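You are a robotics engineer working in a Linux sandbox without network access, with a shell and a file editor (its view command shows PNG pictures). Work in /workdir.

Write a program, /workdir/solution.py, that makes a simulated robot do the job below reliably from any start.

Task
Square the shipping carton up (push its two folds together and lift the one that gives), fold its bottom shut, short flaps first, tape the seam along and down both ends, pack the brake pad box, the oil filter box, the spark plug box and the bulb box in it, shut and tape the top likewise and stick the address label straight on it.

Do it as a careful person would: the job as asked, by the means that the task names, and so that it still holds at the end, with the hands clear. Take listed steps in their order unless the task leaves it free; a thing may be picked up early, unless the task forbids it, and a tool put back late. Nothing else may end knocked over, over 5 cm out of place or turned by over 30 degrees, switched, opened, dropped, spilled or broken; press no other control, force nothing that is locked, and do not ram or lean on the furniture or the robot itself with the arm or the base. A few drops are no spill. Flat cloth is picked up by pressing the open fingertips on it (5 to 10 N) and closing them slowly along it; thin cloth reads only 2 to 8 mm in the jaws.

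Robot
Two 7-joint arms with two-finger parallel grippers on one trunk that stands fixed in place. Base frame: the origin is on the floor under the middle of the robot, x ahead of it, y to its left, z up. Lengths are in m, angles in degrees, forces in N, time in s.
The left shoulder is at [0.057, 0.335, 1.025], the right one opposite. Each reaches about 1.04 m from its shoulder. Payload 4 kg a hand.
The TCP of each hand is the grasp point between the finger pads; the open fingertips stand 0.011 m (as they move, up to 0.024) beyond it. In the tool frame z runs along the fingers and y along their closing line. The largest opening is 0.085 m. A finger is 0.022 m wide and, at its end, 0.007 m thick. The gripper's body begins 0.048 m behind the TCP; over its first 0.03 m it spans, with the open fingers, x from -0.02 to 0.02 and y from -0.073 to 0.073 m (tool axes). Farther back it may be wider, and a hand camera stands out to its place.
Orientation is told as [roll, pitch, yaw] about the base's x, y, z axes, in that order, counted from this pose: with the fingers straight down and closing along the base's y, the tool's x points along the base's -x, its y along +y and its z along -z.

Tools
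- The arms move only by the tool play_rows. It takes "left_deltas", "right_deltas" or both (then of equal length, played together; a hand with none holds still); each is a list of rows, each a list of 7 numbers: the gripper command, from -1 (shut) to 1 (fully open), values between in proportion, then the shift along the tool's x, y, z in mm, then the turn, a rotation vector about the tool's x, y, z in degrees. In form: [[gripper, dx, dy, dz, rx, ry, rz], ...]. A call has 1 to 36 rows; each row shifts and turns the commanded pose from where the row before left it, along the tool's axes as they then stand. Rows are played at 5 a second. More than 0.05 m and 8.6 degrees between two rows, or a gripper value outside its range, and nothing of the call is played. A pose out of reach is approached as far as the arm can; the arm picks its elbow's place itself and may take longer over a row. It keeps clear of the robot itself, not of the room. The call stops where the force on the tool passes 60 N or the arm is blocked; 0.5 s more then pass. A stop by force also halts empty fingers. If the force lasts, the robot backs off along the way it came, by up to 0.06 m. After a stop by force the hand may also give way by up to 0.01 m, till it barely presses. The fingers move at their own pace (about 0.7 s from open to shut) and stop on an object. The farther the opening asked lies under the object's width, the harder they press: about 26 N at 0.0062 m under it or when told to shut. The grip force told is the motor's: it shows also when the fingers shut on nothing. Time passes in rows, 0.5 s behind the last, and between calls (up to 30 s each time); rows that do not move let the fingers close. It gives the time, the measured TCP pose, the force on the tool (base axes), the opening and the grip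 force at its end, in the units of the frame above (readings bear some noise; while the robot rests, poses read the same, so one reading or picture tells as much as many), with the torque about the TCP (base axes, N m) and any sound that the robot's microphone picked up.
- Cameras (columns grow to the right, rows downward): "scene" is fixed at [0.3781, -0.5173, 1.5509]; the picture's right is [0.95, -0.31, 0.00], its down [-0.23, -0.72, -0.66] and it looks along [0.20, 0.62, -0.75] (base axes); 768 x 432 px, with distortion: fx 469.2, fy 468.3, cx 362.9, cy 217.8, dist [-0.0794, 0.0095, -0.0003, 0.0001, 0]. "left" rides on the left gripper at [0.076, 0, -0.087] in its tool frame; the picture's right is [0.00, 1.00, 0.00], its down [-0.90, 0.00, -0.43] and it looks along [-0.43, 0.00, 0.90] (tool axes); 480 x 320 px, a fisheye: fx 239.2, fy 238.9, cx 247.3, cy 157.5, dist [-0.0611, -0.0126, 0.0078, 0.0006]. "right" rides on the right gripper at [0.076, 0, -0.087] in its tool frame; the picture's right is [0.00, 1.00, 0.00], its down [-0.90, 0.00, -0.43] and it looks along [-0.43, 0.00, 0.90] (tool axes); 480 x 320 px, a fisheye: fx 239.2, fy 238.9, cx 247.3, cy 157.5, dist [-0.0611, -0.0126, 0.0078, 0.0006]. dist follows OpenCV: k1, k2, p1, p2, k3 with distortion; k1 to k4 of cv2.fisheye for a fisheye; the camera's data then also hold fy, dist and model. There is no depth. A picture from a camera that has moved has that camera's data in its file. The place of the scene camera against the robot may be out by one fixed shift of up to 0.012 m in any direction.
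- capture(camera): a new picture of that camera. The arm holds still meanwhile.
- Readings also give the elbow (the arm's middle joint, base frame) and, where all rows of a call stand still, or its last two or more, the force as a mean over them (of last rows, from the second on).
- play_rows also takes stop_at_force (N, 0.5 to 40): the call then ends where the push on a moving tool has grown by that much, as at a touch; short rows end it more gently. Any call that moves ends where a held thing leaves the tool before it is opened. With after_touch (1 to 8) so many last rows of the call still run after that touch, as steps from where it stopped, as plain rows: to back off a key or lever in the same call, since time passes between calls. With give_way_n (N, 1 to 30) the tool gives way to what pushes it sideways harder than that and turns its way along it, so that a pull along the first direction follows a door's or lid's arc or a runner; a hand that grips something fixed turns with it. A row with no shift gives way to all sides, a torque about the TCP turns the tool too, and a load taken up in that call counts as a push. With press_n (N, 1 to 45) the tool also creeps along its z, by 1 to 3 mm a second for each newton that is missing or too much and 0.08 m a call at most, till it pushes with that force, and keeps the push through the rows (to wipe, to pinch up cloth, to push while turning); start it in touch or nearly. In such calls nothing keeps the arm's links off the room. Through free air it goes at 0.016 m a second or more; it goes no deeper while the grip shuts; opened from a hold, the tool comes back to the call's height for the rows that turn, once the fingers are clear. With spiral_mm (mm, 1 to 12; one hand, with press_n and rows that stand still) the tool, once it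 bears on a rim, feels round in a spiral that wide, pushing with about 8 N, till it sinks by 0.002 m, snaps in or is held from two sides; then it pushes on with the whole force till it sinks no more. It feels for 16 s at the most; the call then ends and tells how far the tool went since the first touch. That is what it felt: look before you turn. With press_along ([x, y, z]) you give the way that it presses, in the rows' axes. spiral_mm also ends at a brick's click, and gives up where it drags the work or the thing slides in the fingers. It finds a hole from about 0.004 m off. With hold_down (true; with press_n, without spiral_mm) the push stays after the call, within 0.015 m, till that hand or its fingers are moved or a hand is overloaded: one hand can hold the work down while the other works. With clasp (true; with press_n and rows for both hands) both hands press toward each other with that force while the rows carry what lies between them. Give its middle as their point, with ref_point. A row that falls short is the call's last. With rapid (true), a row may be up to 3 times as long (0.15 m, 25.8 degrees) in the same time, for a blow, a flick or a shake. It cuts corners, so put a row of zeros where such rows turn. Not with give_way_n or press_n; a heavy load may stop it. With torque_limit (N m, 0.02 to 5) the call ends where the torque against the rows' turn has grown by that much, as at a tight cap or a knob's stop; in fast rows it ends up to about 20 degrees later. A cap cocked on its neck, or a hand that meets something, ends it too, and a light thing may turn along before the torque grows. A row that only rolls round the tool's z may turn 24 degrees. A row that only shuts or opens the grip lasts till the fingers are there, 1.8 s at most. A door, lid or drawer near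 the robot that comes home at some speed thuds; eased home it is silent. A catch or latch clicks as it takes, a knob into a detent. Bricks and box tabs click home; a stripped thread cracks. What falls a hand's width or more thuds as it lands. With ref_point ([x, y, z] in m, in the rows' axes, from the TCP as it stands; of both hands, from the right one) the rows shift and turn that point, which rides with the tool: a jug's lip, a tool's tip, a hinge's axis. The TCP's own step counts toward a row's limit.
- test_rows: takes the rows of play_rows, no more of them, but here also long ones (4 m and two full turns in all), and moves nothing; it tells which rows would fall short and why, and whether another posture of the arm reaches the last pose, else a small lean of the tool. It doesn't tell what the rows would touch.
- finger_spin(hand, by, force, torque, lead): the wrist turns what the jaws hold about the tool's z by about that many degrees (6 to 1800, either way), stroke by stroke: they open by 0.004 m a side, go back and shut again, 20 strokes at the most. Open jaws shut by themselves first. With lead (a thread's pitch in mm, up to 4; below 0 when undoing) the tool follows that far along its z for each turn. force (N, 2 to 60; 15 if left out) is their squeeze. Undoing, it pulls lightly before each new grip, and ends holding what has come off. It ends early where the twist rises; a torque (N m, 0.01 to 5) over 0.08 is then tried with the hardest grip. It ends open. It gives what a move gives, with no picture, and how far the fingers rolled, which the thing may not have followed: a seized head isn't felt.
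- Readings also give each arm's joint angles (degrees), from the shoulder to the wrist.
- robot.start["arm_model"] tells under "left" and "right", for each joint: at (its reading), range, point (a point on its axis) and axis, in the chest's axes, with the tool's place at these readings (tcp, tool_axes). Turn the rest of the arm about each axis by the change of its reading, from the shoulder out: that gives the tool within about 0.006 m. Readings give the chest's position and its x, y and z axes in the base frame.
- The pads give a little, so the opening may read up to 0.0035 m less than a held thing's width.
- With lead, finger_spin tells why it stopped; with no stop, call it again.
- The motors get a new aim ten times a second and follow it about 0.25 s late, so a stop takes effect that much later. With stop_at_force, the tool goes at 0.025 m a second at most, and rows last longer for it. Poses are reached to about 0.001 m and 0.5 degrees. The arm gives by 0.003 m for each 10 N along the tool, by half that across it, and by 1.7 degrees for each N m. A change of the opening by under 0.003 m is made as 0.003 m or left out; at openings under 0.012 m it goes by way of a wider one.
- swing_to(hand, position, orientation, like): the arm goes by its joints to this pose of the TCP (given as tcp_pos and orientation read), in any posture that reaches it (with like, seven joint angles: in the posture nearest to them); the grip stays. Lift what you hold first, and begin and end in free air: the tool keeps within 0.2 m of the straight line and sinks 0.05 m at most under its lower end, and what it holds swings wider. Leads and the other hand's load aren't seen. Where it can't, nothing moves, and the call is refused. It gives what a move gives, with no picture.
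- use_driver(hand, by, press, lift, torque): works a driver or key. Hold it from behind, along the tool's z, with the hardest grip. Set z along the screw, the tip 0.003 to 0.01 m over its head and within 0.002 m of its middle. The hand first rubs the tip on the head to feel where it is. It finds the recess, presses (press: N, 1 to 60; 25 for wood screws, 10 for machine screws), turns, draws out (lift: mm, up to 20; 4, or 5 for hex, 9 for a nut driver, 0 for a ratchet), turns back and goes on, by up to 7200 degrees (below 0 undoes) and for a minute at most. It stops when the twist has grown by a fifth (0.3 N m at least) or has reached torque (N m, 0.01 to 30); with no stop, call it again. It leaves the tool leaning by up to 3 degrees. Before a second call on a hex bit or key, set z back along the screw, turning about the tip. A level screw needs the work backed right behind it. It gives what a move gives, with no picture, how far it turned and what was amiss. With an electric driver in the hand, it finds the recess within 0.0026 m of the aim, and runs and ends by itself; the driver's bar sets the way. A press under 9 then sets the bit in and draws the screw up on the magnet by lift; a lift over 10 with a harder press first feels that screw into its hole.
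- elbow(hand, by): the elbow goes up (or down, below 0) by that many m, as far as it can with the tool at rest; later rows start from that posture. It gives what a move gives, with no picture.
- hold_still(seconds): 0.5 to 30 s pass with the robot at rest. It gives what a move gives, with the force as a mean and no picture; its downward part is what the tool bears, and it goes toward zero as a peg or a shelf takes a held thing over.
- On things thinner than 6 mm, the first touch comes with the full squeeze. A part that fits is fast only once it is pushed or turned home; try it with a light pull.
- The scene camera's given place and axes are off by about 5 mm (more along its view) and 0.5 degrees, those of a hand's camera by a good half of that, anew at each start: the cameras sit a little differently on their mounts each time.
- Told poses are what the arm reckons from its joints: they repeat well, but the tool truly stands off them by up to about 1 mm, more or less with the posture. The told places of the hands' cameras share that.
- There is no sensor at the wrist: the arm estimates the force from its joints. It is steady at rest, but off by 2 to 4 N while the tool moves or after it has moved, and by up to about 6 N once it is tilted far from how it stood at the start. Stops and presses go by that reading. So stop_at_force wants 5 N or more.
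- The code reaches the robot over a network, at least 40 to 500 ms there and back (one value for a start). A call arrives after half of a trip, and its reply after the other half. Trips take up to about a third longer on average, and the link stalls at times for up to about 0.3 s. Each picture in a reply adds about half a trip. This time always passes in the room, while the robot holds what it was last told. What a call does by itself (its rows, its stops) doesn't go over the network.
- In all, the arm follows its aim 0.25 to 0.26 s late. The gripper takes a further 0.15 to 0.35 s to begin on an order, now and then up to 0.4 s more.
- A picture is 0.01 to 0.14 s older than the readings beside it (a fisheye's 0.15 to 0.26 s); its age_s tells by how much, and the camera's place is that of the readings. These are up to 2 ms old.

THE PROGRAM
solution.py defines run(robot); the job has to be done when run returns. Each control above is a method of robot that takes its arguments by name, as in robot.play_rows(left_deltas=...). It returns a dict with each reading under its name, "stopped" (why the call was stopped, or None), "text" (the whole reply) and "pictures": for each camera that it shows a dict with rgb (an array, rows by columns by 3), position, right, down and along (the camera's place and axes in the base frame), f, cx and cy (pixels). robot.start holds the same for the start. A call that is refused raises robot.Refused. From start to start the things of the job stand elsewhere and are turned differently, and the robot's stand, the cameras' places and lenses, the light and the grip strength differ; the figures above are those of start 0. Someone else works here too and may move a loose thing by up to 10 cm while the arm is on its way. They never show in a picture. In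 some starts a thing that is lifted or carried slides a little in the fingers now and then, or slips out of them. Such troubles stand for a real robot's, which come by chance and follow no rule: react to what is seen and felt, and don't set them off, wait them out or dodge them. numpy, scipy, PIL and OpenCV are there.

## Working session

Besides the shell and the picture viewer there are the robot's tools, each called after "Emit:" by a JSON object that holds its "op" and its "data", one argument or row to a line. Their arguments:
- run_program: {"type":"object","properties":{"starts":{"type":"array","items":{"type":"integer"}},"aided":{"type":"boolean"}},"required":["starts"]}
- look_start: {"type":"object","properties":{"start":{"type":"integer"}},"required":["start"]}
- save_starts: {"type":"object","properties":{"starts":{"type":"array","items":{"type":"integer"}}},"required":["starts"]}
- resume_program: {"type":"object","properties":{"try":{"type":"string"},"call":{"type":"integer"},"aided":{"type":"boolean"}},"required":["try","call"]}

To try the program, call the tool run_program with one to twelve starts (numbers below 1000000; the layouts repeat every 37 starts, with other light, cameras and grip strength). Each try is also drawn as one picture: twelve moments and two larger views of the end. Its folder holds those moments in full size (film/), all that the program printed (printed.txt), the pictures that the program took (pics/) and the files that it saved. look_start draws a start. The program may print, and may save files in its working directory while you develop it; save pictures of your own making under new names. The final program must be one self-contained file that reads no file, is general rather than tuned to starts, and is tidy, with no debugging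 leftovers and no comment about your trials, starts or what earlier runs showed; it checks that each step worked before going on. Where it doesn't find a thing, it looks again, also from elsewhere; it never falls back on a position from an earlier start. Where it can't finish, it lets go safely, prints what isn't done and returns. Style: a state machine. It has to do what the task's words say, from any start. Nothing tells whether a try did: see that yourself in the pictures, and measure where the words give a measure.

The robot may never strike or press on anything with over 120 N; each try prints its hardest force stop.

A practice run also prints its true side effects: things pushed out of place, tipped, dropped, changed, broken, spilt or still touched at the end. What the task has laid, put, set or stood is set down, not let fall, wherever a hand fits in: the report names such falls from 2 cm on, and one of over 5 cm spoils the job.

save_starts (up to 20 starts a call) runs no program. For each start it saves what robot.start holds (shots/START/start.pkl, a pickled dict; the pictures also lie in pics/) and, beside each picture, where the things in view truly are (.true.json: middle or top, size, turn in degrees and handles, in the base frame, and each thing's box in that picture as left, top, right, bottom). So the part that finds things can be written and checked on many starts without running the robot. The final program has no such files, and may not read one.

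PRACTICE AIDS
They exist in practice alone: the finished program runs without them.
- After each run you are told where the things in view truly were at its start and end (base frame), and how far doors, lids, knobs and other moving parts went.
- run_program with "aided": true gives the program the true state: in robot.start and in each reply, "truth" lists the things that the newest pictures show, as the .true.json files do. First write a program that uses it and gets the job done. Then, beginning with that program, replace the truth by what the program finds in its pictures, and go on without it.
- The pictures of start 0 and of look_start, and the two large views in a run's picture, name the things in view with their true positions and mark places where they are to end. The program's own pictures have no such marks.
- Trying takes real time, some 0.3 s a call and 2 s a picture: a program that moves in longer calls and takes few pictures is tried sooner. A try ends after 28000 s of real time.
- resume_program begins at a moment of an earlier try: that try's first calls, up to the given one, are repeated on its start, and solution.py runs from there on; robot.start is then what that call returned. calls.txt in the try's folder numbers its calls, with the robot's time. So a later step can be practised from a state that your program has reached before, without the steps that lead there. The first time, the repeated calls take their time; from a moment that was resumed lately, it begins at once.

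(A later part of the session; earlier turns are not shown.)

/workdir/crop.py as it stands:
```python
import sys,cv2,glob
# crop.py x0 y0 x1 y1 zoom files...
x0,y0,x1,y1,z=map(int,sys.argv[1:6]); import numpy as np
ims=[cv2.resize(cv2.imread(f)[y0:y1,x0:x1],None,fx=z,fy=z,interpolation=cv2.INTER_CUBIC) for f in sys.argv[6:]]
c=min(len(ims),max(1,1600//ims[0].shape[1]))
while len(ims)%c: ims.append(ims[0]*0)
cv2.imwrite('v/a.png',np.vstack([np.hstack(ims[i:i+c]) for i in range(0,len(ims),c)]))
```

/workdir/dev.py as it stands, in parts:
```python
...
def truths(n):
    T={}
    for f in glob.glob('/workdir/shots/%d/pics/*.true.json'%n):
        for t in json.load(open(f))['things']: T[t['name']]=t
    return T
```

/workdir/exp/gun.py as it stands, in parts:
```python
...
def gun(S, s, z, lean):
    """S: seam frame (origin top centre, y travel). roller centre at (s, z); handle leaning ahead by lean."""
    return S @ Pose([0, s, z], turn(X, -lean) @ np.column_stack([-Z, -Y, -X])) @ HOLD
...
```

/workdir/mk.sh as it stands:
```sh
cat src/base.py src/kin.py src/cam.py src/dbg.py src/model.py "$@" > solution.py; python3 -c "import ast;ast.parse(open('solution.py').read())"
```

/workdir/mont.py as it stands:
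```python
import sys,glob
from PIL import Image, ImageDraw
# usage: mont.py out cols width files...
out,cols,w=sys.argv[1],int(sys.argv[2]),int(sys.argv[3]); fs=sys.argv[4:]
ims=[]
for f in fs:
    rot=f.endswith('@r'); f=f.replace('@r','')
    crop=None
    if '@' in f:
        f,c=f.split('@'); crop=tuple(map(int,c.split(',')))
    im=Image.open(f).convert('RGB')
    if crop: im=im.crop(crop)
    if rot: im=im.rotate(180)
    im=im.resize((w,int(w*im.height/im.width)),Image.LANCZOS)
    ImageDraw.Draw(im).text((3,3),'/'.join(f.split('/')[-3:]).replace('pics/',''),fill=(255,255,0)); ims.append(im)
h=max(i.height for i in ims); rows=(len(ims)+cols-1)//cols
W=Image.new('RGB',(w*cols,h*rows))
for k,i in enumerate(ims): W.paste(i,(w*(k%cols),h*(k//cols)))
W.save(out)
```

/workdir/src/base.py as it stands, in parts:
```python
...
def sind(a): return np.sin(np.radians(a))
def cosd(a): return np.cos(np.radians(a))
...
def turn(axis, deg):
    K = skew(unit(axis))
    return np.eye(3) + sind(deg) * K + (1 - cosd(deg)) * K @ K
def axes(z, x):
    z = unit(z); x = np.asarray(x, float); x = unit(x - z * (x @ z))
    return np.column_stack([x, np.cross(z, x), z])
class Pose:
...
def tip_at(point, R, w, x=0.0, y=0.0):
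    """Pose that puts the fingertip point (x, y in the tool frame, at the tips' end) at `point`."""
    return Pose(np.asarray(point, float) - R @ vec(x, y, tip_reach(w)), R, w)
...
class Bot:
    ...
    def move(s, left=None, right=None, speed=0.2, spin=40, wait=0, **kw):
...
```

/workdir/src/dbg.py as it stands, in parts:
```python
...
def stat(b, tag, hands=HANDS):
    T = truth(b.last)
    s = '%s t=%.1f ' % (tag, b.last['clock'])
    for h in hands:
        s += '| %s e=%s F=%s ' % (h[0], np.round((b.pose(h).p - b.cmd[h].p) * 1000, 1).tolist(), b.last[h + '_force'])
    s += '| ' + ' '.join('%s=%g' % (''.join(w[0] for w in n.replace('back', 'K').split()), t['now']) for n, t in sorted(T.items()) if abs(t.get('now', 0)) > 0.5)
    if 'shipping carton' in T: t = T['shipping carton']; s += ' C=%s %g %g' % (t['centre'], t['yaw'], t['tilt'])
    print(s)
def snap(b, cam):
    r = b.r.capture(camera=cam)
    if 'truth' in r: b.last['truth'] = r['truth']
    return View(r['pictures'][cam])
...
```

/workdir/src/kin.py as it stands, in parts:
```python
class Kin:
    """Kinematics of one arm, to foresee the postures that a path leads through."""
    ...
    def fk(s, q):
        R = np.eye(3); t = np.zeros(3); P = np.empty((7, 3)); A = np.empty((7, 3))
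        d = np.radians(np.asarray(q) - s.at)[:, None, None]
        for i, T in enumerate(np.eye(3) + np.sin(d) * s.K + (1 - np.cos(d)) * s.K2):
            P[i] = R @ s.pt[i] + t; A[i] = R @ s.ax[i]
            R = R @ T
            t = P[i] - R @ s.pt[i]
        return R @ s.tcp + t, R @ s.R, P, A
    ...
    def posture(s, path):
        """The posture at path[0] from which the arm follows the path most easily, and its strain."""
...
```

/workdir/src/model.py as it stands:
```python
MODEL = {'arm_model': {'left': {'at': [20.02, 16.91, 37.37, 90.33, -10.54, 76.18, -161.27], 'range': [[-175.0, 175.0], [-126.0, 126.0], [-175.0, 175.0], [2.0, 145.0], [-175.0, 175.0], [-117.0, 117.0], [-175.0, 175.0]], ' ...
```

Emit:
{"op": "resume_program", "data": {
  "try": "runs/037_start5",
  "call": 93,
  "aided": true
}}

```text
start 5: the program ran to its end; ended at 224 s after 13 calls; force stops 0; side effects: pk carton back bottom is still touched; pk gun is still touched; picture: runs/038_start5/film.png
truly, at the start (base frame, m): shipping carton middle [0.615, 0.01, 0.742], turned -90.0 degrees; brake pad box middle [0.491, 0.229, 0.755], turned 143.0 degrees; shipping carton inside top [0.572, 0.01, 0.818], turned -90.0 degrees; oil filter box middle [0.52, 0.335, 0.764], turned -102.0 degrees; spark plug box middle [0.605, 0.215, 0.753], turned -90.0 degrees; bulb box middle [0.61, 0.335, 0.759], turned -81.0 degrees; address label middle [0.762, 0.255, 0.815], turned -90.0 degrees; shipping carton back bottom flap middle [0.528, -0.14, 0.751], turned to 0.0 degrees (shut 90.0, open 0.0); shipping carton right bottom flap middle [0.532, -0.175, 0.744], turned to -0.0 degrees (shut 90.0, open 0.0); shipping carton front bottom flap middle [0.528, 0.01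, 0.742], turned to 0.0 degrees (shut 90.0, open 0.0); shipping carton left bottom flap middle [0.532, 0.045, 0.748], turned to 0.0 degrees (shut 90.0, open 0.0); shipping carton back wall middle [0.614, -0.14, 0.751], turned to 178.0 degrees (shut 90.0, open 0.0); shipping carton right wall middle [0.614, -0.175, 0.744], turned to 2.0 degrees (shut 90.0, open 0.0); shipping carton left wall middle [0.615, 0.045, 0.748], turned to 2.0 degrees (shut 90.0, open 0.0); label feeder middle [0.765, 0.255, 0.777], turned -90.0 degrees; shipping carton back top flap middle [0.701, -0.14, 0.751], turned to 0.0 degrees (shut 90.0, open 0.0)
truly, at the end (base frame, m): shipping carton middle [0.501, -0.106, 0.864], turned -70.0 degrees; brake pad box middle [0.491, 0.229, 0.755], turned 143.0 degrees; shipping carton inside top [0.574, -0.081, 0.906], turned -70.0 degrees; oil filter box middle [0.52, 0.335, 0.764], turned -102.0 degrees; spark plug box middle [0.605, 0.215, 0.753], turned -90.0 degrees; bulb box middle [0.61, 0.335, 0.759], turned -81.0 degrees; address label middle [0.762, 0.255, 0.815], turned -90.0 degrees; red tape gun middle [0.496, 0.13, 0.985], turned -72.0 degrees; shipping carton left bottom flap middle [0.549, -0.012, 0.907], turned to 91.8 degrees (shut 90.0, open 0.0); shipping carton left wall middle [0.537, 0.024, 0.864], turned to 89.0 degrees (shut 90.0, open 0.0); shipping carton back bottom flap middle [0.611, -0.07, 0.912], turned to 90.5 degrees (shut 90.0, open 0.0); shipping carton back wall middle [0.647, -0.057, 0.864], turned to 91.0 degrees (shut 90.0, open 0.0); shipping carton front bottom flap middle [0.537, -0.094, 0.912], turned to 90.4 degrees (shut 90.0, open 0.0); shipping carton left top flap middle [0.537, 0.024, 0.781],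 turned to -0.0 degrees (shut 90.0, open 0.0); shipping carton right bottom flap middle [0.599, -0.151, 0.906], turned to 92.9 degrees (shut 90.0, open 0.0); shipping carton back top flap middle [0.644, -0.058, 0.778], turned to 4.3 degrees (shut 90.0, open 0.0)
truly, parts that move: shipping carton back bottom flap turns from 90 (shut) to 0 (open) degrees: 0 at the start, 0 to 90.5 on the way, 90.5 at the end; shipping carton right bottom flap turns from 90 (shut) to 0 (open) degrees: -0 at the start, -0 to 93.2 on the way, 92.9 at the end; shipping carton front bottom flap turns from 90 (shut) to 0 (open) degrees: 0 at the start, 0 to 90.4 on the way, 90.4 at the end; shipping carton left bottom flap turns from 90 (shut) to 0 (open) degrees: 0 at the start, 0 to 92 on the way, 91.8 at the end; shipping carton back wall turns from 90 (shut) to 0 (open) degrees: 178 at the start, 91 to 178 on the way, 91 at the end; shipping carton right wall turns from 90 (shut) to 0 (open) degrees: 2 at the start, 2 to 2 on the way, 2 at the end; shipping carton left wall turns from 90 (shut) to 0 (open) degrees: 2 at the start, 2 to 89 on the way, 89 at the end; shipping carton back top flap turns from 90 (shut) to 0 (open) degrees: 0 at the start, 0 to 4.3 on the way, 4.3 at the end
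side t=210.9 | l e=[2.1, 4.0, 19.1] F=[-2.7, 5.5, 40.3] | r e=[-0.7, 0.1, 0.2] F=[0.8, -0.9, -4.7] | Kbf=90.5 Ktf=4.2 Kw=91 fbf=90.4 lbf=91.8 lw=89 rbf=92.9 C=[0.501, -0.106, 0.864] -70 90
0.15 -0.06 50 t=214.8 | r e=[-0.7, -0.3, 0.0] F=[0.0, -1.2, -4.6] | Kbf=90.5 Ktf=4.3 Kw=91 fbf=90.4 lbf=91.8 lw=89 rbf=92.9 C=[0.501, -0.106, 0.864] -70 90
0.1255 -0.065 45 t=216.6 | r e=[0.3, -0.8, 0.1] F=[-0.3, 0.2, -4.6] | Kbf=90.5 Ktf=4.3 Kw=91 fbf=90.4 lbf=91.8 lw=89 rbf=92.9 C=[0.501, -0.106, 0.864] -70 90
0.13 -0.065 30 t=218.7 | r e=[-2.5, 3.6, 3.6] F=[-0.6, 6.4, -1.0] | Kbf=90.5 Ktf=4.3 Kw=91 fbf=90.4 lbf=91.8 lw=89 rbf=92.9 C=[0.501, -0.106, 0.864] -70 90
0.13 -0.078 33 t=220.1 | r e=[-4.3, 5.9, 6.3] F=[-2.2, 8.3, 2.9] | Kbf=90.5 Ktf=4.3 Kw=91 fbf=90.4 lbf=91.8 lw=89 rbf=92.9 C=[0.501, -0.106, 0.864] -70 90
0.13 -0.09 42 t=222.0 | r e=[-1.8, 2.3, 1.7] F=[-0.6, 2.9, -2.1] | Kbf=90.5 Ktf=4.3 Kw=91 fbf=90.4 lbf=91.8 lw=89 rbf=92.9 C=[0.501, -0.106, 0.864] -70 90
0.15 -0.06 50 t=224.1 | r e=[0.1, -0.3, 0.1] F=[0.0, 0.1, -4.0] | Kbf=90.5 Ktf=4.3 Kw=91 fbf=90.4 lbf=91.8 lw=89 rbf=92.9 C=[0.501, -0.106, 0.864] -70 90
```

```bash
cd /workdir && python3 crop.py 60 120 237 320 3 runs/038_start5/pics/*left.png
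```

```text
(no output)
```

View /workdir/v/a.png

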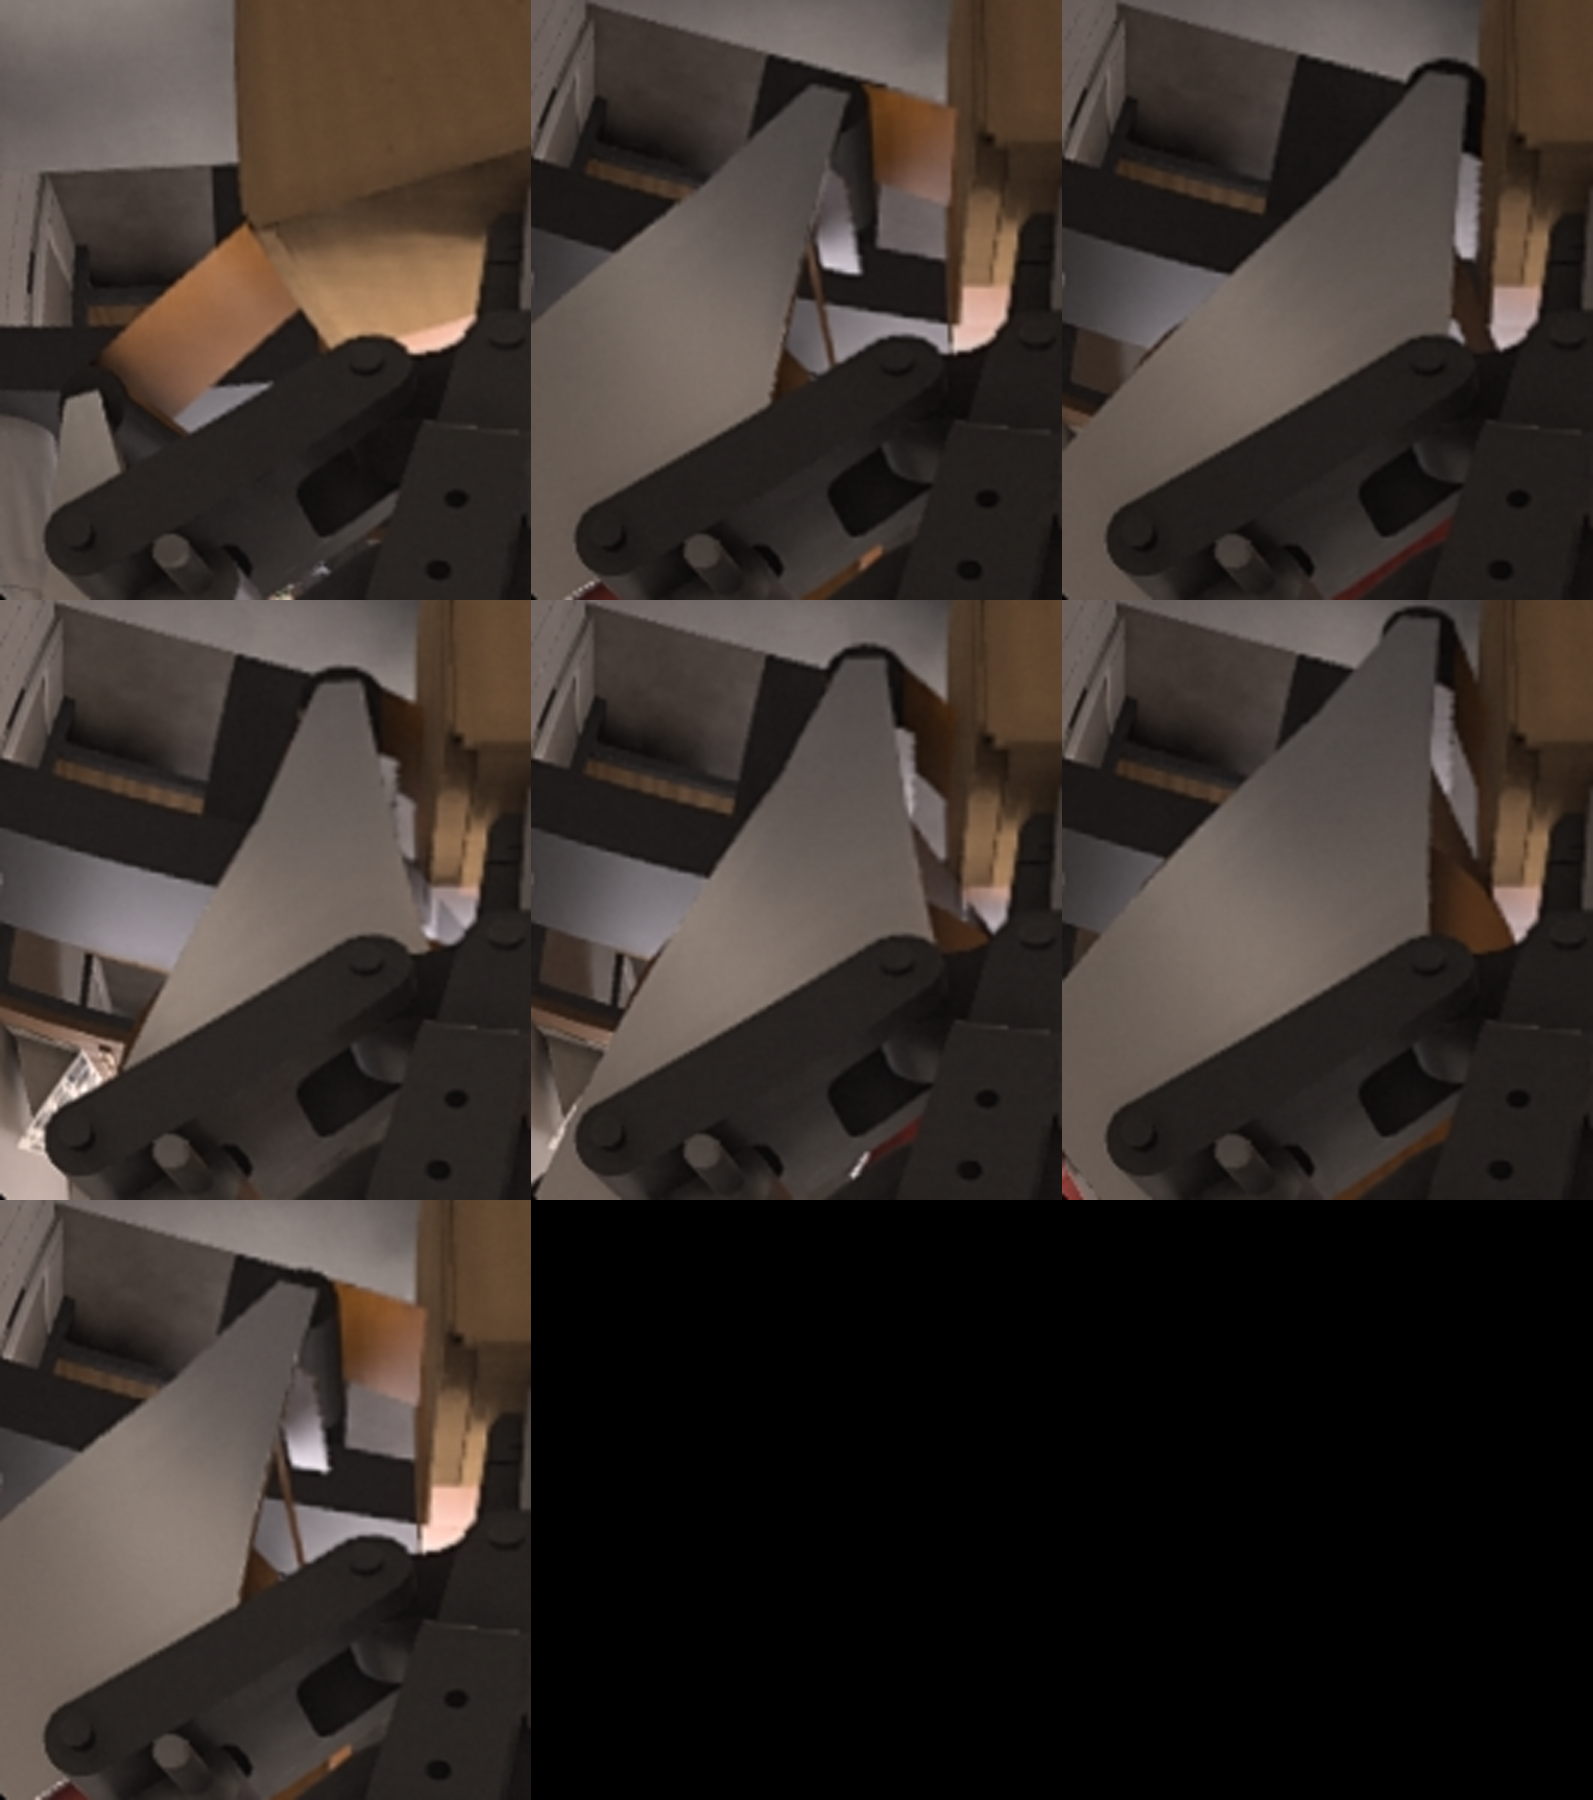

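```bash
cd /workdir && cat > exp/e12.py <<'E'
def run(robot):
    b = Bot(robot); b.holding.add('right')
    S = Pose([0.574, -0.081, 0.916], turn(Z, 20))
    b.move(left=b.cmd['left'] + 0.008 * Z)
    def go(s, z, L):
        if s is None: s = 0.1725 + 0.0605 * cosd(L) - 0.103 * sind(L)
        b.move(right=gun(S, s, z, L), speed=0.06); stat(b, '%g %g %g' % (s, z, L), ['right']); snap(b, 'left')
    go(None, -0.11, 42)
    go(None, -0.15, 42)
    go(None, -0.15, 25)
    go(None, -0.15, 10)
    go(None, -0.15, -5)
    go(None, -0.13, -20)
    go(0.28, -0.05, -30)
    go(0.30, 0.03, -30)
E
sh mk.sh exp/gun.py exp/e12.py
```

```text
(no output)
```

Emit:
{"op": "resume_program", "data": {
  "try": "runs/038_start5",
  "call": 106,
  "aided": true
}}

```text
start 5: the program ran to its end; ended at 239 s after 17 calls; force stops 0; side effects: pk carton back bottom is still touched; pk gun is still touched; picture: runs/039_start5/film.png
truly, at the start (base frame, m): shipping carton middle [0.615, 0.01, 0.742], turned -90.0 degrees; brake pad box middle [0.491, 0.229, 0.755], turned 143.0 degrees; shipping carton inside top [0.572, 0.01, 0.818], turned -90.0 degrees; oil filter box middle [0.52, 0.335, 0.764], turned -102.0 degrees; spark plug box middle [0.605, 0.215, 0.753], turned -90.0 degrees; bulb box middle [0.61, 0.335, 0.759], turned -81.0 degrees; address label middle [0.762, 0.255, 0.815], turned -90.0 degrees; shipping carton back bottom flap middle [0.528, -0.14, 0.751], turned to 0.0 degrees (shut 90.0, open 0.0); shipping carton right bottom flap middle [0.532, -0.175, 0.744], turned to -0.0 degrees (shut 90.0, open 0.0); shipping carton front bottom flap middle [0.528, 0.01, 0.742], turned to 0.0 degrees (shut 90.0, open 0.0); shipping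 carton left bottom flap middle [0.532, 0.045, 0.748], turned to 0.0 degrees (shut 90.0, open 0.0); shipping carton back wall middle [0.614, -0.14, 0.751], turned to 178.0 degrees (shut 90.0, open 0.0); shipping carton right wall middle [0.614, -0.175, 0.744], turned to 2.0 degrees (shut 90.0, open 0.0); shipping carton left wall middle [0.615, 0.045, 0.748], turned to 2.0 degrees (shut 90.0, open 0.0); label feeder middle [0.765, 0.255, 0.777], turned -90.0 degrees; shipping carton back top flap middle [0.701, -0.14, 0.751], turned to 0.0 degrees (shut 90.0, open 0.0)
truly, at the end (base frame, m): shipping carton middle [0.5, -0.107, 0.864], turned -70.0 degrees; brake pad box middle [0.491, 0.229, 0.755], turned 143.0 degrees; shipping carton inside top [0.573, -0.081, 0.906], turned -70.0 degrees; oil filter box middle [0.52, 0.335, 0.764], turned -102.0 degrees; spark plug box middle [0.605, 0.215, 0.753], turned -90.0 degrees; bulb box middle [0.61, 0.335, 0.759], turned -81.0 degrees; red tape gun middle [0.51, 0.093, 1.043], turned 112.0 degrees; shipping carton left bottom flap middle [0.548, -0.013, 0.907], turned to 91.8 degrees (shut 90.0, open 0.0); shipping carton back bottom flap middle [0.61, -0.07, 0.912], turned to 90.5 degrees (shut 90.0, open 0.0); shipping carton left wall middle [0.536, 0.023, 0.864], turned to 89.0 degrees (shut 90.0, open 0.0); shipping carton back wall middle [0.646, -0.057, 0.864], turned to 91.0 degrees (shut 90.0, open 0.0); shipping carton front bottom flap middle [0.536, -0.094, 0.912], turned to 90.3 degrees (shut 90.0, open 0.0); shipping carton left top flap middle [0.536, 0.023, 0.781], turned to -0.0 degrees (shut 90.0, open 0.0); shipping carton right bottom flap middle [0.598, -0.151, 0.906], turned to 92.9 degrees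 (shut 90.0, open 0.0); shipping carton back top flap middle [0.644, -0.058, 0.778], turned to 3.5 degrees (shut 90.0, open 0.0); shipping carton right wall middle [0.611, -0.187, 0.864], turned to 89.0 degrees (shut 90.0, open 0.0)
truly, parts that move: shipping carton back bottom flap turns from 90 (shut) to 0 (open) degrees: 0 at the start, 0 to 90.5 on the way, 90.5 at the end; shipping carton right bottom flap turns from 90 (shut) to 0 (open) degrees: -0 at the start, -0 to 93 on the way, 92.9 at the end; shipping carton front bottom flap turns from 90 (shut) to 0 (open) degrees: 0 at the start, 0 to 90.4 on the way, 90.3 at the end; shipping carton left bottom flap turns from 90 (shut) to 0 (open) degrees: 0 at the start, 0 to 91.9 on the way, 91.8 at the end; shipping carton back wall turns from 90 (shut) to 0 (open) degrees: 178 at the start, 91 to 178 on the way, 91 at the end; shipping carton right wall turns from 90 (shut) to 0 (open) degrees: 2 at the start, 2 to 89 on the way, 89 at the end; shipping carton left wall turns from 90 (shut) to 0 (open) degrees: 2 at the start, 2 to 89 on the way, 89 at the end; shipping carton back top flap turns from 90 (shut) to 0 (open) degrees: 0 at the start, 0 to 4.3 on the way, 3.5 at the end
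0.14854 -0.11 42 t=226.6 | r e=[0.2, 0.1, -0.7] F=[-0.9, 0.9, -4.0] | Kbf=90.5 Ktf=3.6 Kw=91 fbf=90.4 lbf=91.8 lw=89 rbf=92.9 C=[0.5, -0.107, 0.864] -70 90
  ! 228.3 ['heard: snap']
0.14854 -0.15 42 t=228.3 | r e=[0.2, 0.2, -0.5] F=[0.8, 0.4, -4.8] | Kbf=90.5 Ktf=3.6 Kw=91 fbf=90.3 lbf=91.8 lw=89 rbf=92.9 C=[0.5, -0.107, 0.864] -70 90
0.183802 -0.15 25 t=229.7 | r e=[-0.4, 0.0, -0.4] F=[0.0, 0.1, -6.2] | Kbf=90.5 Ktf=3.6 Kw=91 fbf=90.3 lbf=91.8 lw=89 rbf=92.9 C=[0.5, -0.107, 0.864] -70 90
0.214195 -0.15 10 t=231.2 | r e=[-0.4, -0.3, 0.1] F=[0.3, -0.9, -5.0] | Kbf=90.5 Ktf=3.6 Kw=91 fbf=90.3 lbf=91.8 lw=89 rbf=92.9 C=[0.5, -0.107, 0.864] -70 90
0.241747 -0.15 -5 t=232.6 | r e=[-0.1, -0.2, -0.2] F=[0.3, -1.5, -5.1] | Kbf=90.5 Ktf=3.6 Kw=91 fbf=90.3 lbf=91.8 lw=89 rbf=92.9 C=[0.5, -0.107, 0.864] -70 90
0.264579 -0.13 -20 t=233.9 | r e=[-0.6, 0.0, 0.5] F=[0.2, 0.4, -4.9] | Kbf=90.5 Ktf=3.5 Kw=91 fbf=90.3 lbf=91.8 lw=89 rbf=92.9 C=[0.5, -0.107, 0.864] -70 90
0.28 -0.05 -30 t=236.1 | r e=[-0.1, -0.6, -0.1] F=[1.4, -1.0, -6.1] | Kbf=90.5 Ktf=3.5 Kw=91 fbf=90.3 lbf=91.8 lw=89 rbf=92.9 C=[0.5, -0.107, 0.864] -70 90
0.3 0.03 -30 t=238.3 | r e=[0.2, 0.1, -0.1] F=[1.3, 0.0, -4.2] | Kbf=90.5 Ktf=3.5 Kw=91 fbf=90.3 lbf=91.8 lw=89 rbf=92.9 C=[0.5, -0.107, 0.864] -70 90
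```

```bash
cd /workdir && python3 crop.py 0 60 260 320 2 runs/039_start5/pics/*left.png
```

```text
(no output)
```

View /workdir/v/a.png

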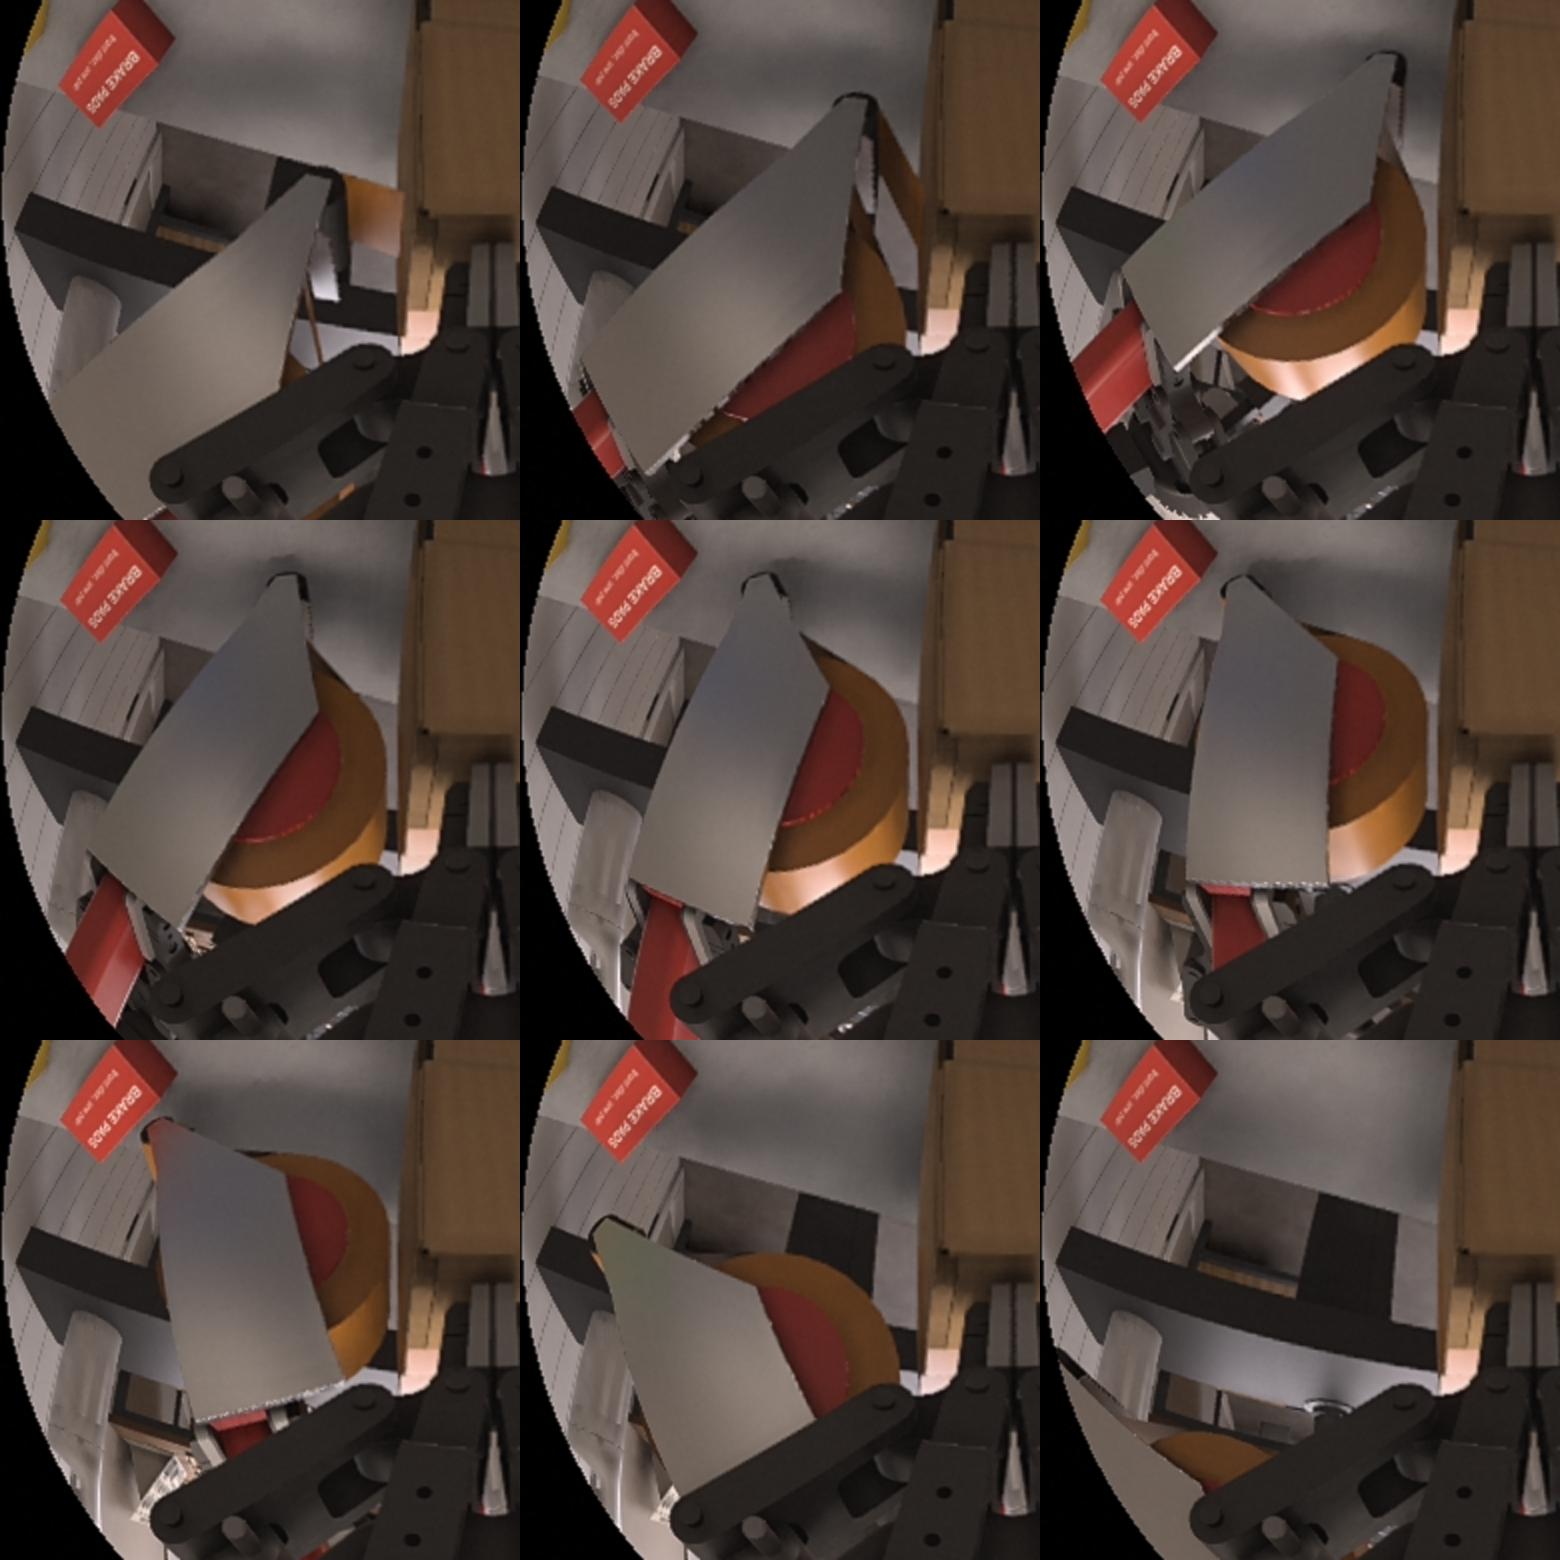

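```bash
cd /workdir && cat > exp/e12.py <<'E'
def run(robot):
    b = Bot(robot); b.holding.add('right')
    S = Pose([0.574, -0.081, 0.916], turn(Z, 20))
    b.move(left=b.cmd['left'] + 0.008 * Z)
    def go(s, z, L):
        b.move(right=gun(S, s, z, L), speed=0.06)
        if 'heard' in b.last['text']: print('   at', s, z, L, b.last['right_force'])
        return 'snap' in b.last['text']
    for L in range(40, -35, -5):
        if go(0.171 + 0.0605 * cosd(L) - 0.103 * sind(L), -0.085, L): break
    snap(b, 'left')
    print('again'); print([k for k in b.last])
    go(0.16, -0.02, 54); go(0.119, -0.02, 54); go(0.119, -0.045, 54); go(0.15, -0.045, 54); snap(b, 'left')
    for z in np.arange(-0.05, -0.12, -0.005):
        if go(0.13, z, 50): break
    snap(b, 'left')
E
sh mk.sh exp/gun.py exp/e12.py
```

```text
(no output)
```

Emit:
{"op": "resume_program", "data": {
  "try": "runs/038_start5",
  "call": 106,
  "aided": true
}}

```text
start 5: the program ran to its end; ended at 251 s after 29 calls; force stops 0; side effects: pk carton back bottom is still touched; pk gun is still touched; picture: runs/040_start5/film.png
truly, at the start (base frame, m): shipping carton middle [0.615, 0.01, 0.742], turned -90.0 degrees; brake pad box middle [0.491, 0.229, 0.755], turned 143.0 degrees; shipping carton inside top [0.572, 0.01, 0.818], turned -90.0 degrees; oil filter box middle [0.52, 0.335, 0.764], turned -102.0 degrees; spark plug box middle [0.605, 0.215, 0.753], turned -90.0 degrees; bulb box middle [0.61, 0.335, 0.759], turned -81.0 degrees; address label middle [0.762, 0.255, 0.815], turned -90.0 degrees; shipping carton back bottom flap middle [0.528, -0.14, 0.751], turned to 0.0 degrees (shut 90.0, open 0.0); shipping carton right bottom flap middle [0.532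, -0.175, 0.744], turned to -0.0 degrees (shut 90.0, open 0.0); shipping carton front bottom flap middle [0.528, 0.01, 0.742], turned to 0.0 degrees (shut 90.0, open 0.0); shipping carton left bottom flap middle [0.532, 0.045, 0.748], turned to 0.0 degrees (shut 90.0, open 0.0); shipping carton back wall middle [0.614, -0.14, 0.751], turned to 178.0 degrees (shut 90.0, open 0.0); shipping carton right wall middle [0.614, -0.175, 0.744], turned to 2.0 degrees (shut 90.0, open 0.0); shipping carton left wall middle [0.615, 0.045, 0.748], turned to 2.0 degrees (shut 90.0, open 0.0); label feeder middle [0.765, 0.255, 0.777], turned -90.0 degrees; shipping carton back top flap middle [0.701, -0.14, 0.751], turned to 0.0 degrees (shut 90.0, open 0.0)
truly, at the end (base frame, m): shipping carton middle [0.5, -0.107, 0.864], turned -70.0 degrees; brake pad box middle [0.491, 0.229, 0.755], turned 143.0 degrees; shipping carton inside top [0.573, -0.081, 0.906], turned -70.0 degrees; oil filter box middle [0.52, 0.335, 0.764], turned -102.0 degrees; spark plug box middle [0.605, 0.215, 0.753], turned -90.0 degrees; bulb box middle [0.61, 0.335, 0.759], turned -81.0 degrees; address label middle [0.762, 0.255, 0.815], turned -90.0 degrees; red tape gun middle [0.502, 0.111, 0.919], turned -72.0 degrees; shipping carton left bottom flap middle [0.548, -0.013, 0.907], turned to 91.8 degrees (shut 90.0, open 0.0); shipping carton back bottom flap middle [0.61, -0.07, 0.912], turned to 90.5 degrees (shut 90.0, open 0.0); shipping carton left wall middle [0.536, 0.023, 0.864], turned to 89.0 degrees (shut 90.0, open 0.0); shipping carton back wall middle [0.646, -0.058, 0.864], turned to 91.0 degrees (shut 90.0, open 0.0); shipping carton front bottom flap middle [0.536, -0.094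, 0.912], turned to 90.3 degrees (shut 90.0, open 0.0); shipping carton left top flap middle [0.536, 0.023, 0.781], turned to -0.0 degrees (shut 90.0, open 0.0); shipping carton right bottom flap middle [0.598, -0.151, 0.906], turned to 92.9 degrees (shut 90.0, open 0.0); shipping carton back top flap middle [0.644, -0.058, 0.778], turned to 3.4 degrees (shut 90.0, open 0.0)
truly, parts that move: shipping carton back bottom flap turns from 90 (shut) to 0 (open) degrees: 0 at the start, 0 to 90.5 on the way, 90.5 at the end; shipping carton right bottom flap turns from 90 (shut) to 0 (open) degrees: -0 at the start, -0 to 92.9 on the way, 92.9 at the end; shipping carton front bottom flap turns from 90 (shut) to 0 (open) degrees: 0 at the start, 0 to 90.4 on the way, 90.3 at the end; shipping carton left bottom flap turns from 90 (shut) to 0 (open) degrees: 0 at the start, 0 to 91.8 on the way, 91.8 at the end; shipping carton back wall turns from 90 (shut) to 0 (open) degrees: 178 at the start, 91 to 178 on the way, 91 at the end; shipping carton right wall turns from 90 (shut) to 0 (open) degrees: 2 at the start, 2 to 2 on the way, 2 at the end; shipping carton left wall turns from 90 (shut) to 0 (open) degrees: 2 at the start, 2 to 89 on the way, 89 at the end; shipping carton back top flap turns from 90 (shut) to 0 (open) degrees: 0 at the start, 0 to 4.3 on the way, 3.4 at the end
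  ! 232.0 ['heard: snap']
   at 0.21269510675754477 -0.085 10 [0.0, -0.3, -5.0]
again
['stopped', 'text', 'clock', 'left_tcp_pos', 'left_orientation', 'left_force', 'left_wrist_torque', 'left_gripper_width', 'left_grasp_force', 'left_joint angles', 'left_elbow', 'right_tcp_pos', 'right_orientation', 'right_force', 'right_wrist_torque', 'right_gripper_width', 'right_grasp_force', 'right_joint angles', 'right_elbow', "right joints allow a turn about the tool's z of", 'chest position', 'chest axes', 'heard', 'truth', 'pictures']
  ! 234.3 ['right hand out of reach, approached as far as the arm can: row 7 (row 7: the arm would meet the other arm; short by 0.011 m and 6.0 degrees)']
  ! 236.0 ['heard: rip']
   at 0.119 -0.02 54 [0.4, -0.2, -4.6]
```

```bash
cd /workdir && python3 crop.py 0 60 260 320 2 $(ls runs/040_start5/pics/*left.png | tail -3)
```

```text
(no output)
```

View /workdir/v/a.png

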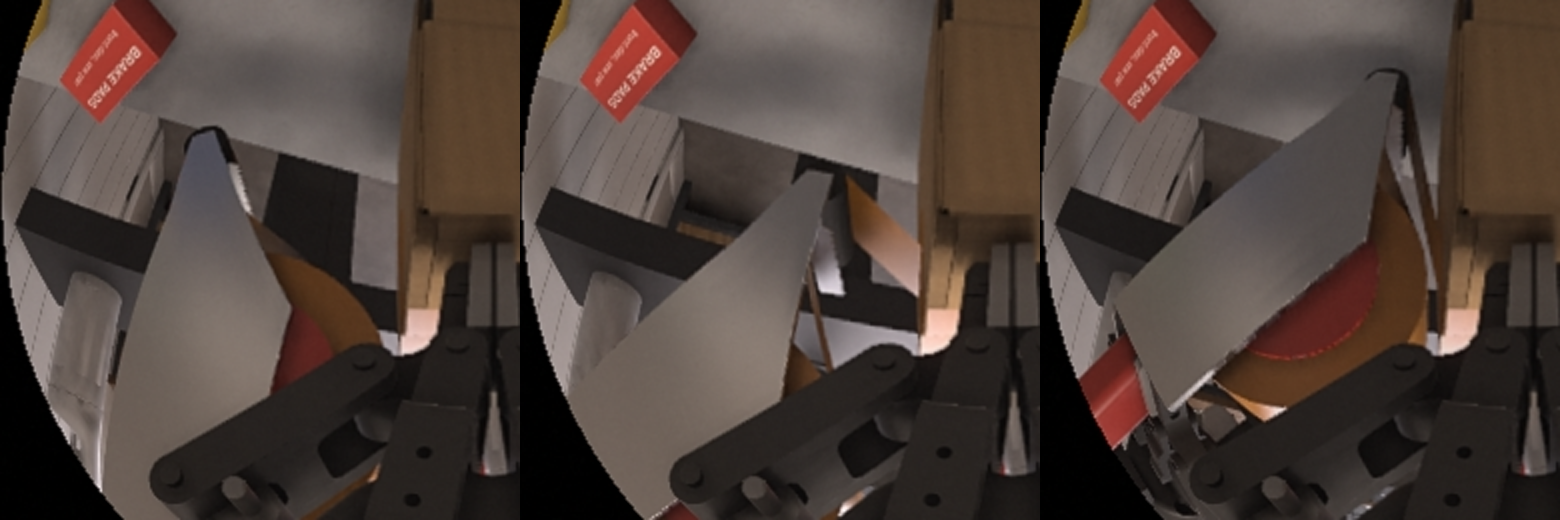

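```bash
cd /workdir && python3 mont.py v/a.png 3 560 runs/004_start0/pics/0{02,05,07,09,12}_left.png runs/003_start0/pics/005_left.png
```

```text
(no output)
```

View /workdir/v/a.png

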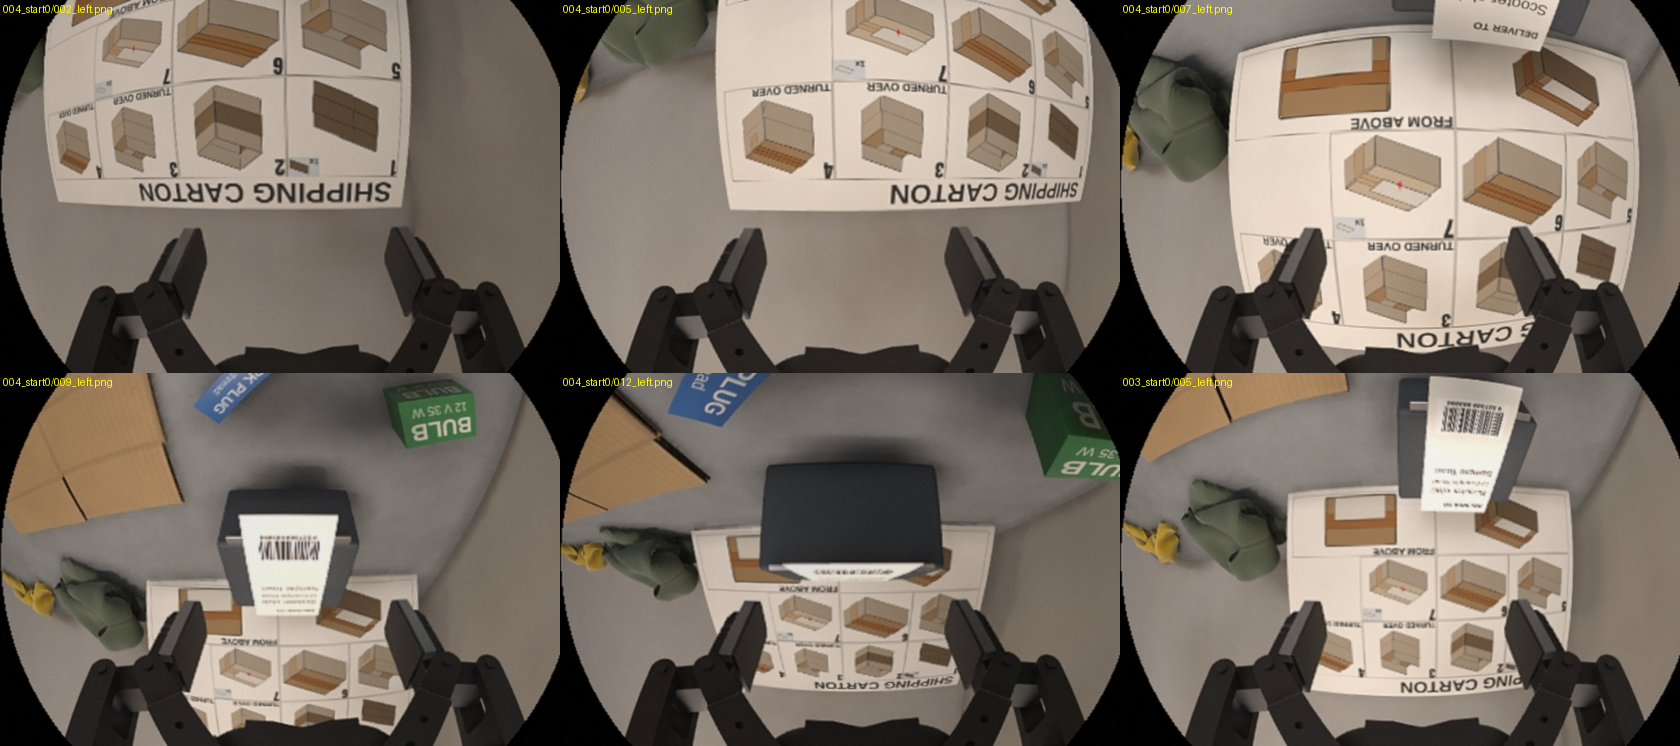

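```bash
cd /workdir && cat > t.py <<'E'
exec(open('dev.py').read()); exec(open('src/model.py').read()); exec(open('exp/gun.py').read()); exec(open('geo.py').read())
kl=Kin(MODEL,'left')
for x,y in ((0.645,0.2),(0.68,0.255),(0.78,0.34)):
  for az in (-30,0,30):
    for c in (1,-1):
      d=turn(Z,az)@X
      P=tip_at([x+0.012,y,0.815],axes(d,c*Y),0.0)
      s,q=kl.posture([P]); print(x,az,c,round(s,1),None if q is None else (np.round(q),np.round(kl.fk(q)[2][3],2)))
for n in range(37):
    T=truths(n); l=T['address label']; f=T['label feeder']; c=T['shipping carton']
    print(n,l['centre'][:2],l['yaw'],np.round(np.subtract(l['centre'],f['centre'])[:2],3),f['yaw'],c['centre'][:2],c['yaw'])
E
python3 t.py
```

```text
0.645 -30 1 4.7 (array([   0.,   78.,    8.,  121., -147.,  110.,   94.]), array([0.47, 0.33, 1.11]))
0.645 -30 -1 9.7 (array([  -7.,   78.,    0.,  121., -142.,  105.,  -78.]), array([0.47, 0.38, 1.11]))
0.645 0 1 1.5 (array([  41.,   81.,   17.,  124.,  -37.,  -99., -118.]), array([0.38, 0.06, 1.09]))
0.645 0 -1 1.5 (array([ 41.,  81.,  17., 124., -37., -99.,  62.]), array([0.38, 0.06, 1.09]))
0.645 30 1 1.0 (array([  34.,   77.,  -14.,  100.,  -66., -101.,  -82.]), array([0.4 , 0.11, 1.12]))
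0.645 30 -1 1.3 (array([ 39.,  76.,  -7., 100., -70., -95.,  95.]), array([0.38, 0.08, 1.13]))
0.68 -30 1 2.1 (array([  -1.,   78.,   17.,  114.,   35., -109.,  -97.]), array([0.47, 0.34, 1.11]))
0.68 -30 -1 2.1 (array([  -1.,   78.,   17.,  114.,   35., -109.,   83.]), array([0.47, 0.34, 1.11]))
0.68 0 1 0.7 (array([  29.,   80.,   17.,  122.,  -25., -102., -114.]), array([0.43, 0.13, 1.1 ]))
0.68 0 -1 0.7 (array([  29.,   80.,   17.,  122.,  -25., -102.,   66.]), array([0.43, 0.13, 1.1 ]))
0.68 30 1 0.4 (array([  25.,   77.,  -14.,  102.,  -57., -101.,  -82.]), array([0.43, 0.16, 1.12]))
0.68 30 -1 0.8 (array([ 30.,  76.,  -7., 102., -61., -95.,  95.]), array([0.42, 0.13, 1.13]))
0.78 -30 1 0.3 (array([   2.,   84.,   38.,   92.,   26., -104., -126.]), array([0.48, 0.32, 1.07]))
0.78 -30 -1 0.3 (array([   2.,   84.,   38.,   92.,   26., -104.,   54.]), array([0.48, 0.32, 1.07]))
0.78 0 1 0.1 (array([  11.,   77.,   17.,  106.,   -7.,  -91., -107.]), array([0.46, 0.25, 1.12]))
0.78 0 -1 0.1 (array([ 13.,  78.,  19., 107.,  -8., -90.,  71.]), array([0.46, 0.24, 1.11]))
0.78 30 1 0.1 (array([ 10.,  78., -14.,  92., -41., -92., -73.]), array([0.47, 0.26, 1.11]))
0.78 30 -1 0.0 (array([ 19.,  76.,   0.,  92., -50., -83.,  99.]), array([0.45, 0.2 , 1.12]))
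0 [0.765, 0.247] -91.0 [-0.003  0.   ] -91.0 [0.61, 0.024] -88.0Traceback (most recent call last):
  File "/workdir/t.py", line 10, in <module>
    T=truths(n); l=T['address label']; f=T['label feeder']; c=T['shipping carton']
                                                              ~^^^^^^^^^^^^^^^^^^^
KeyError: 'shipping carton'
```

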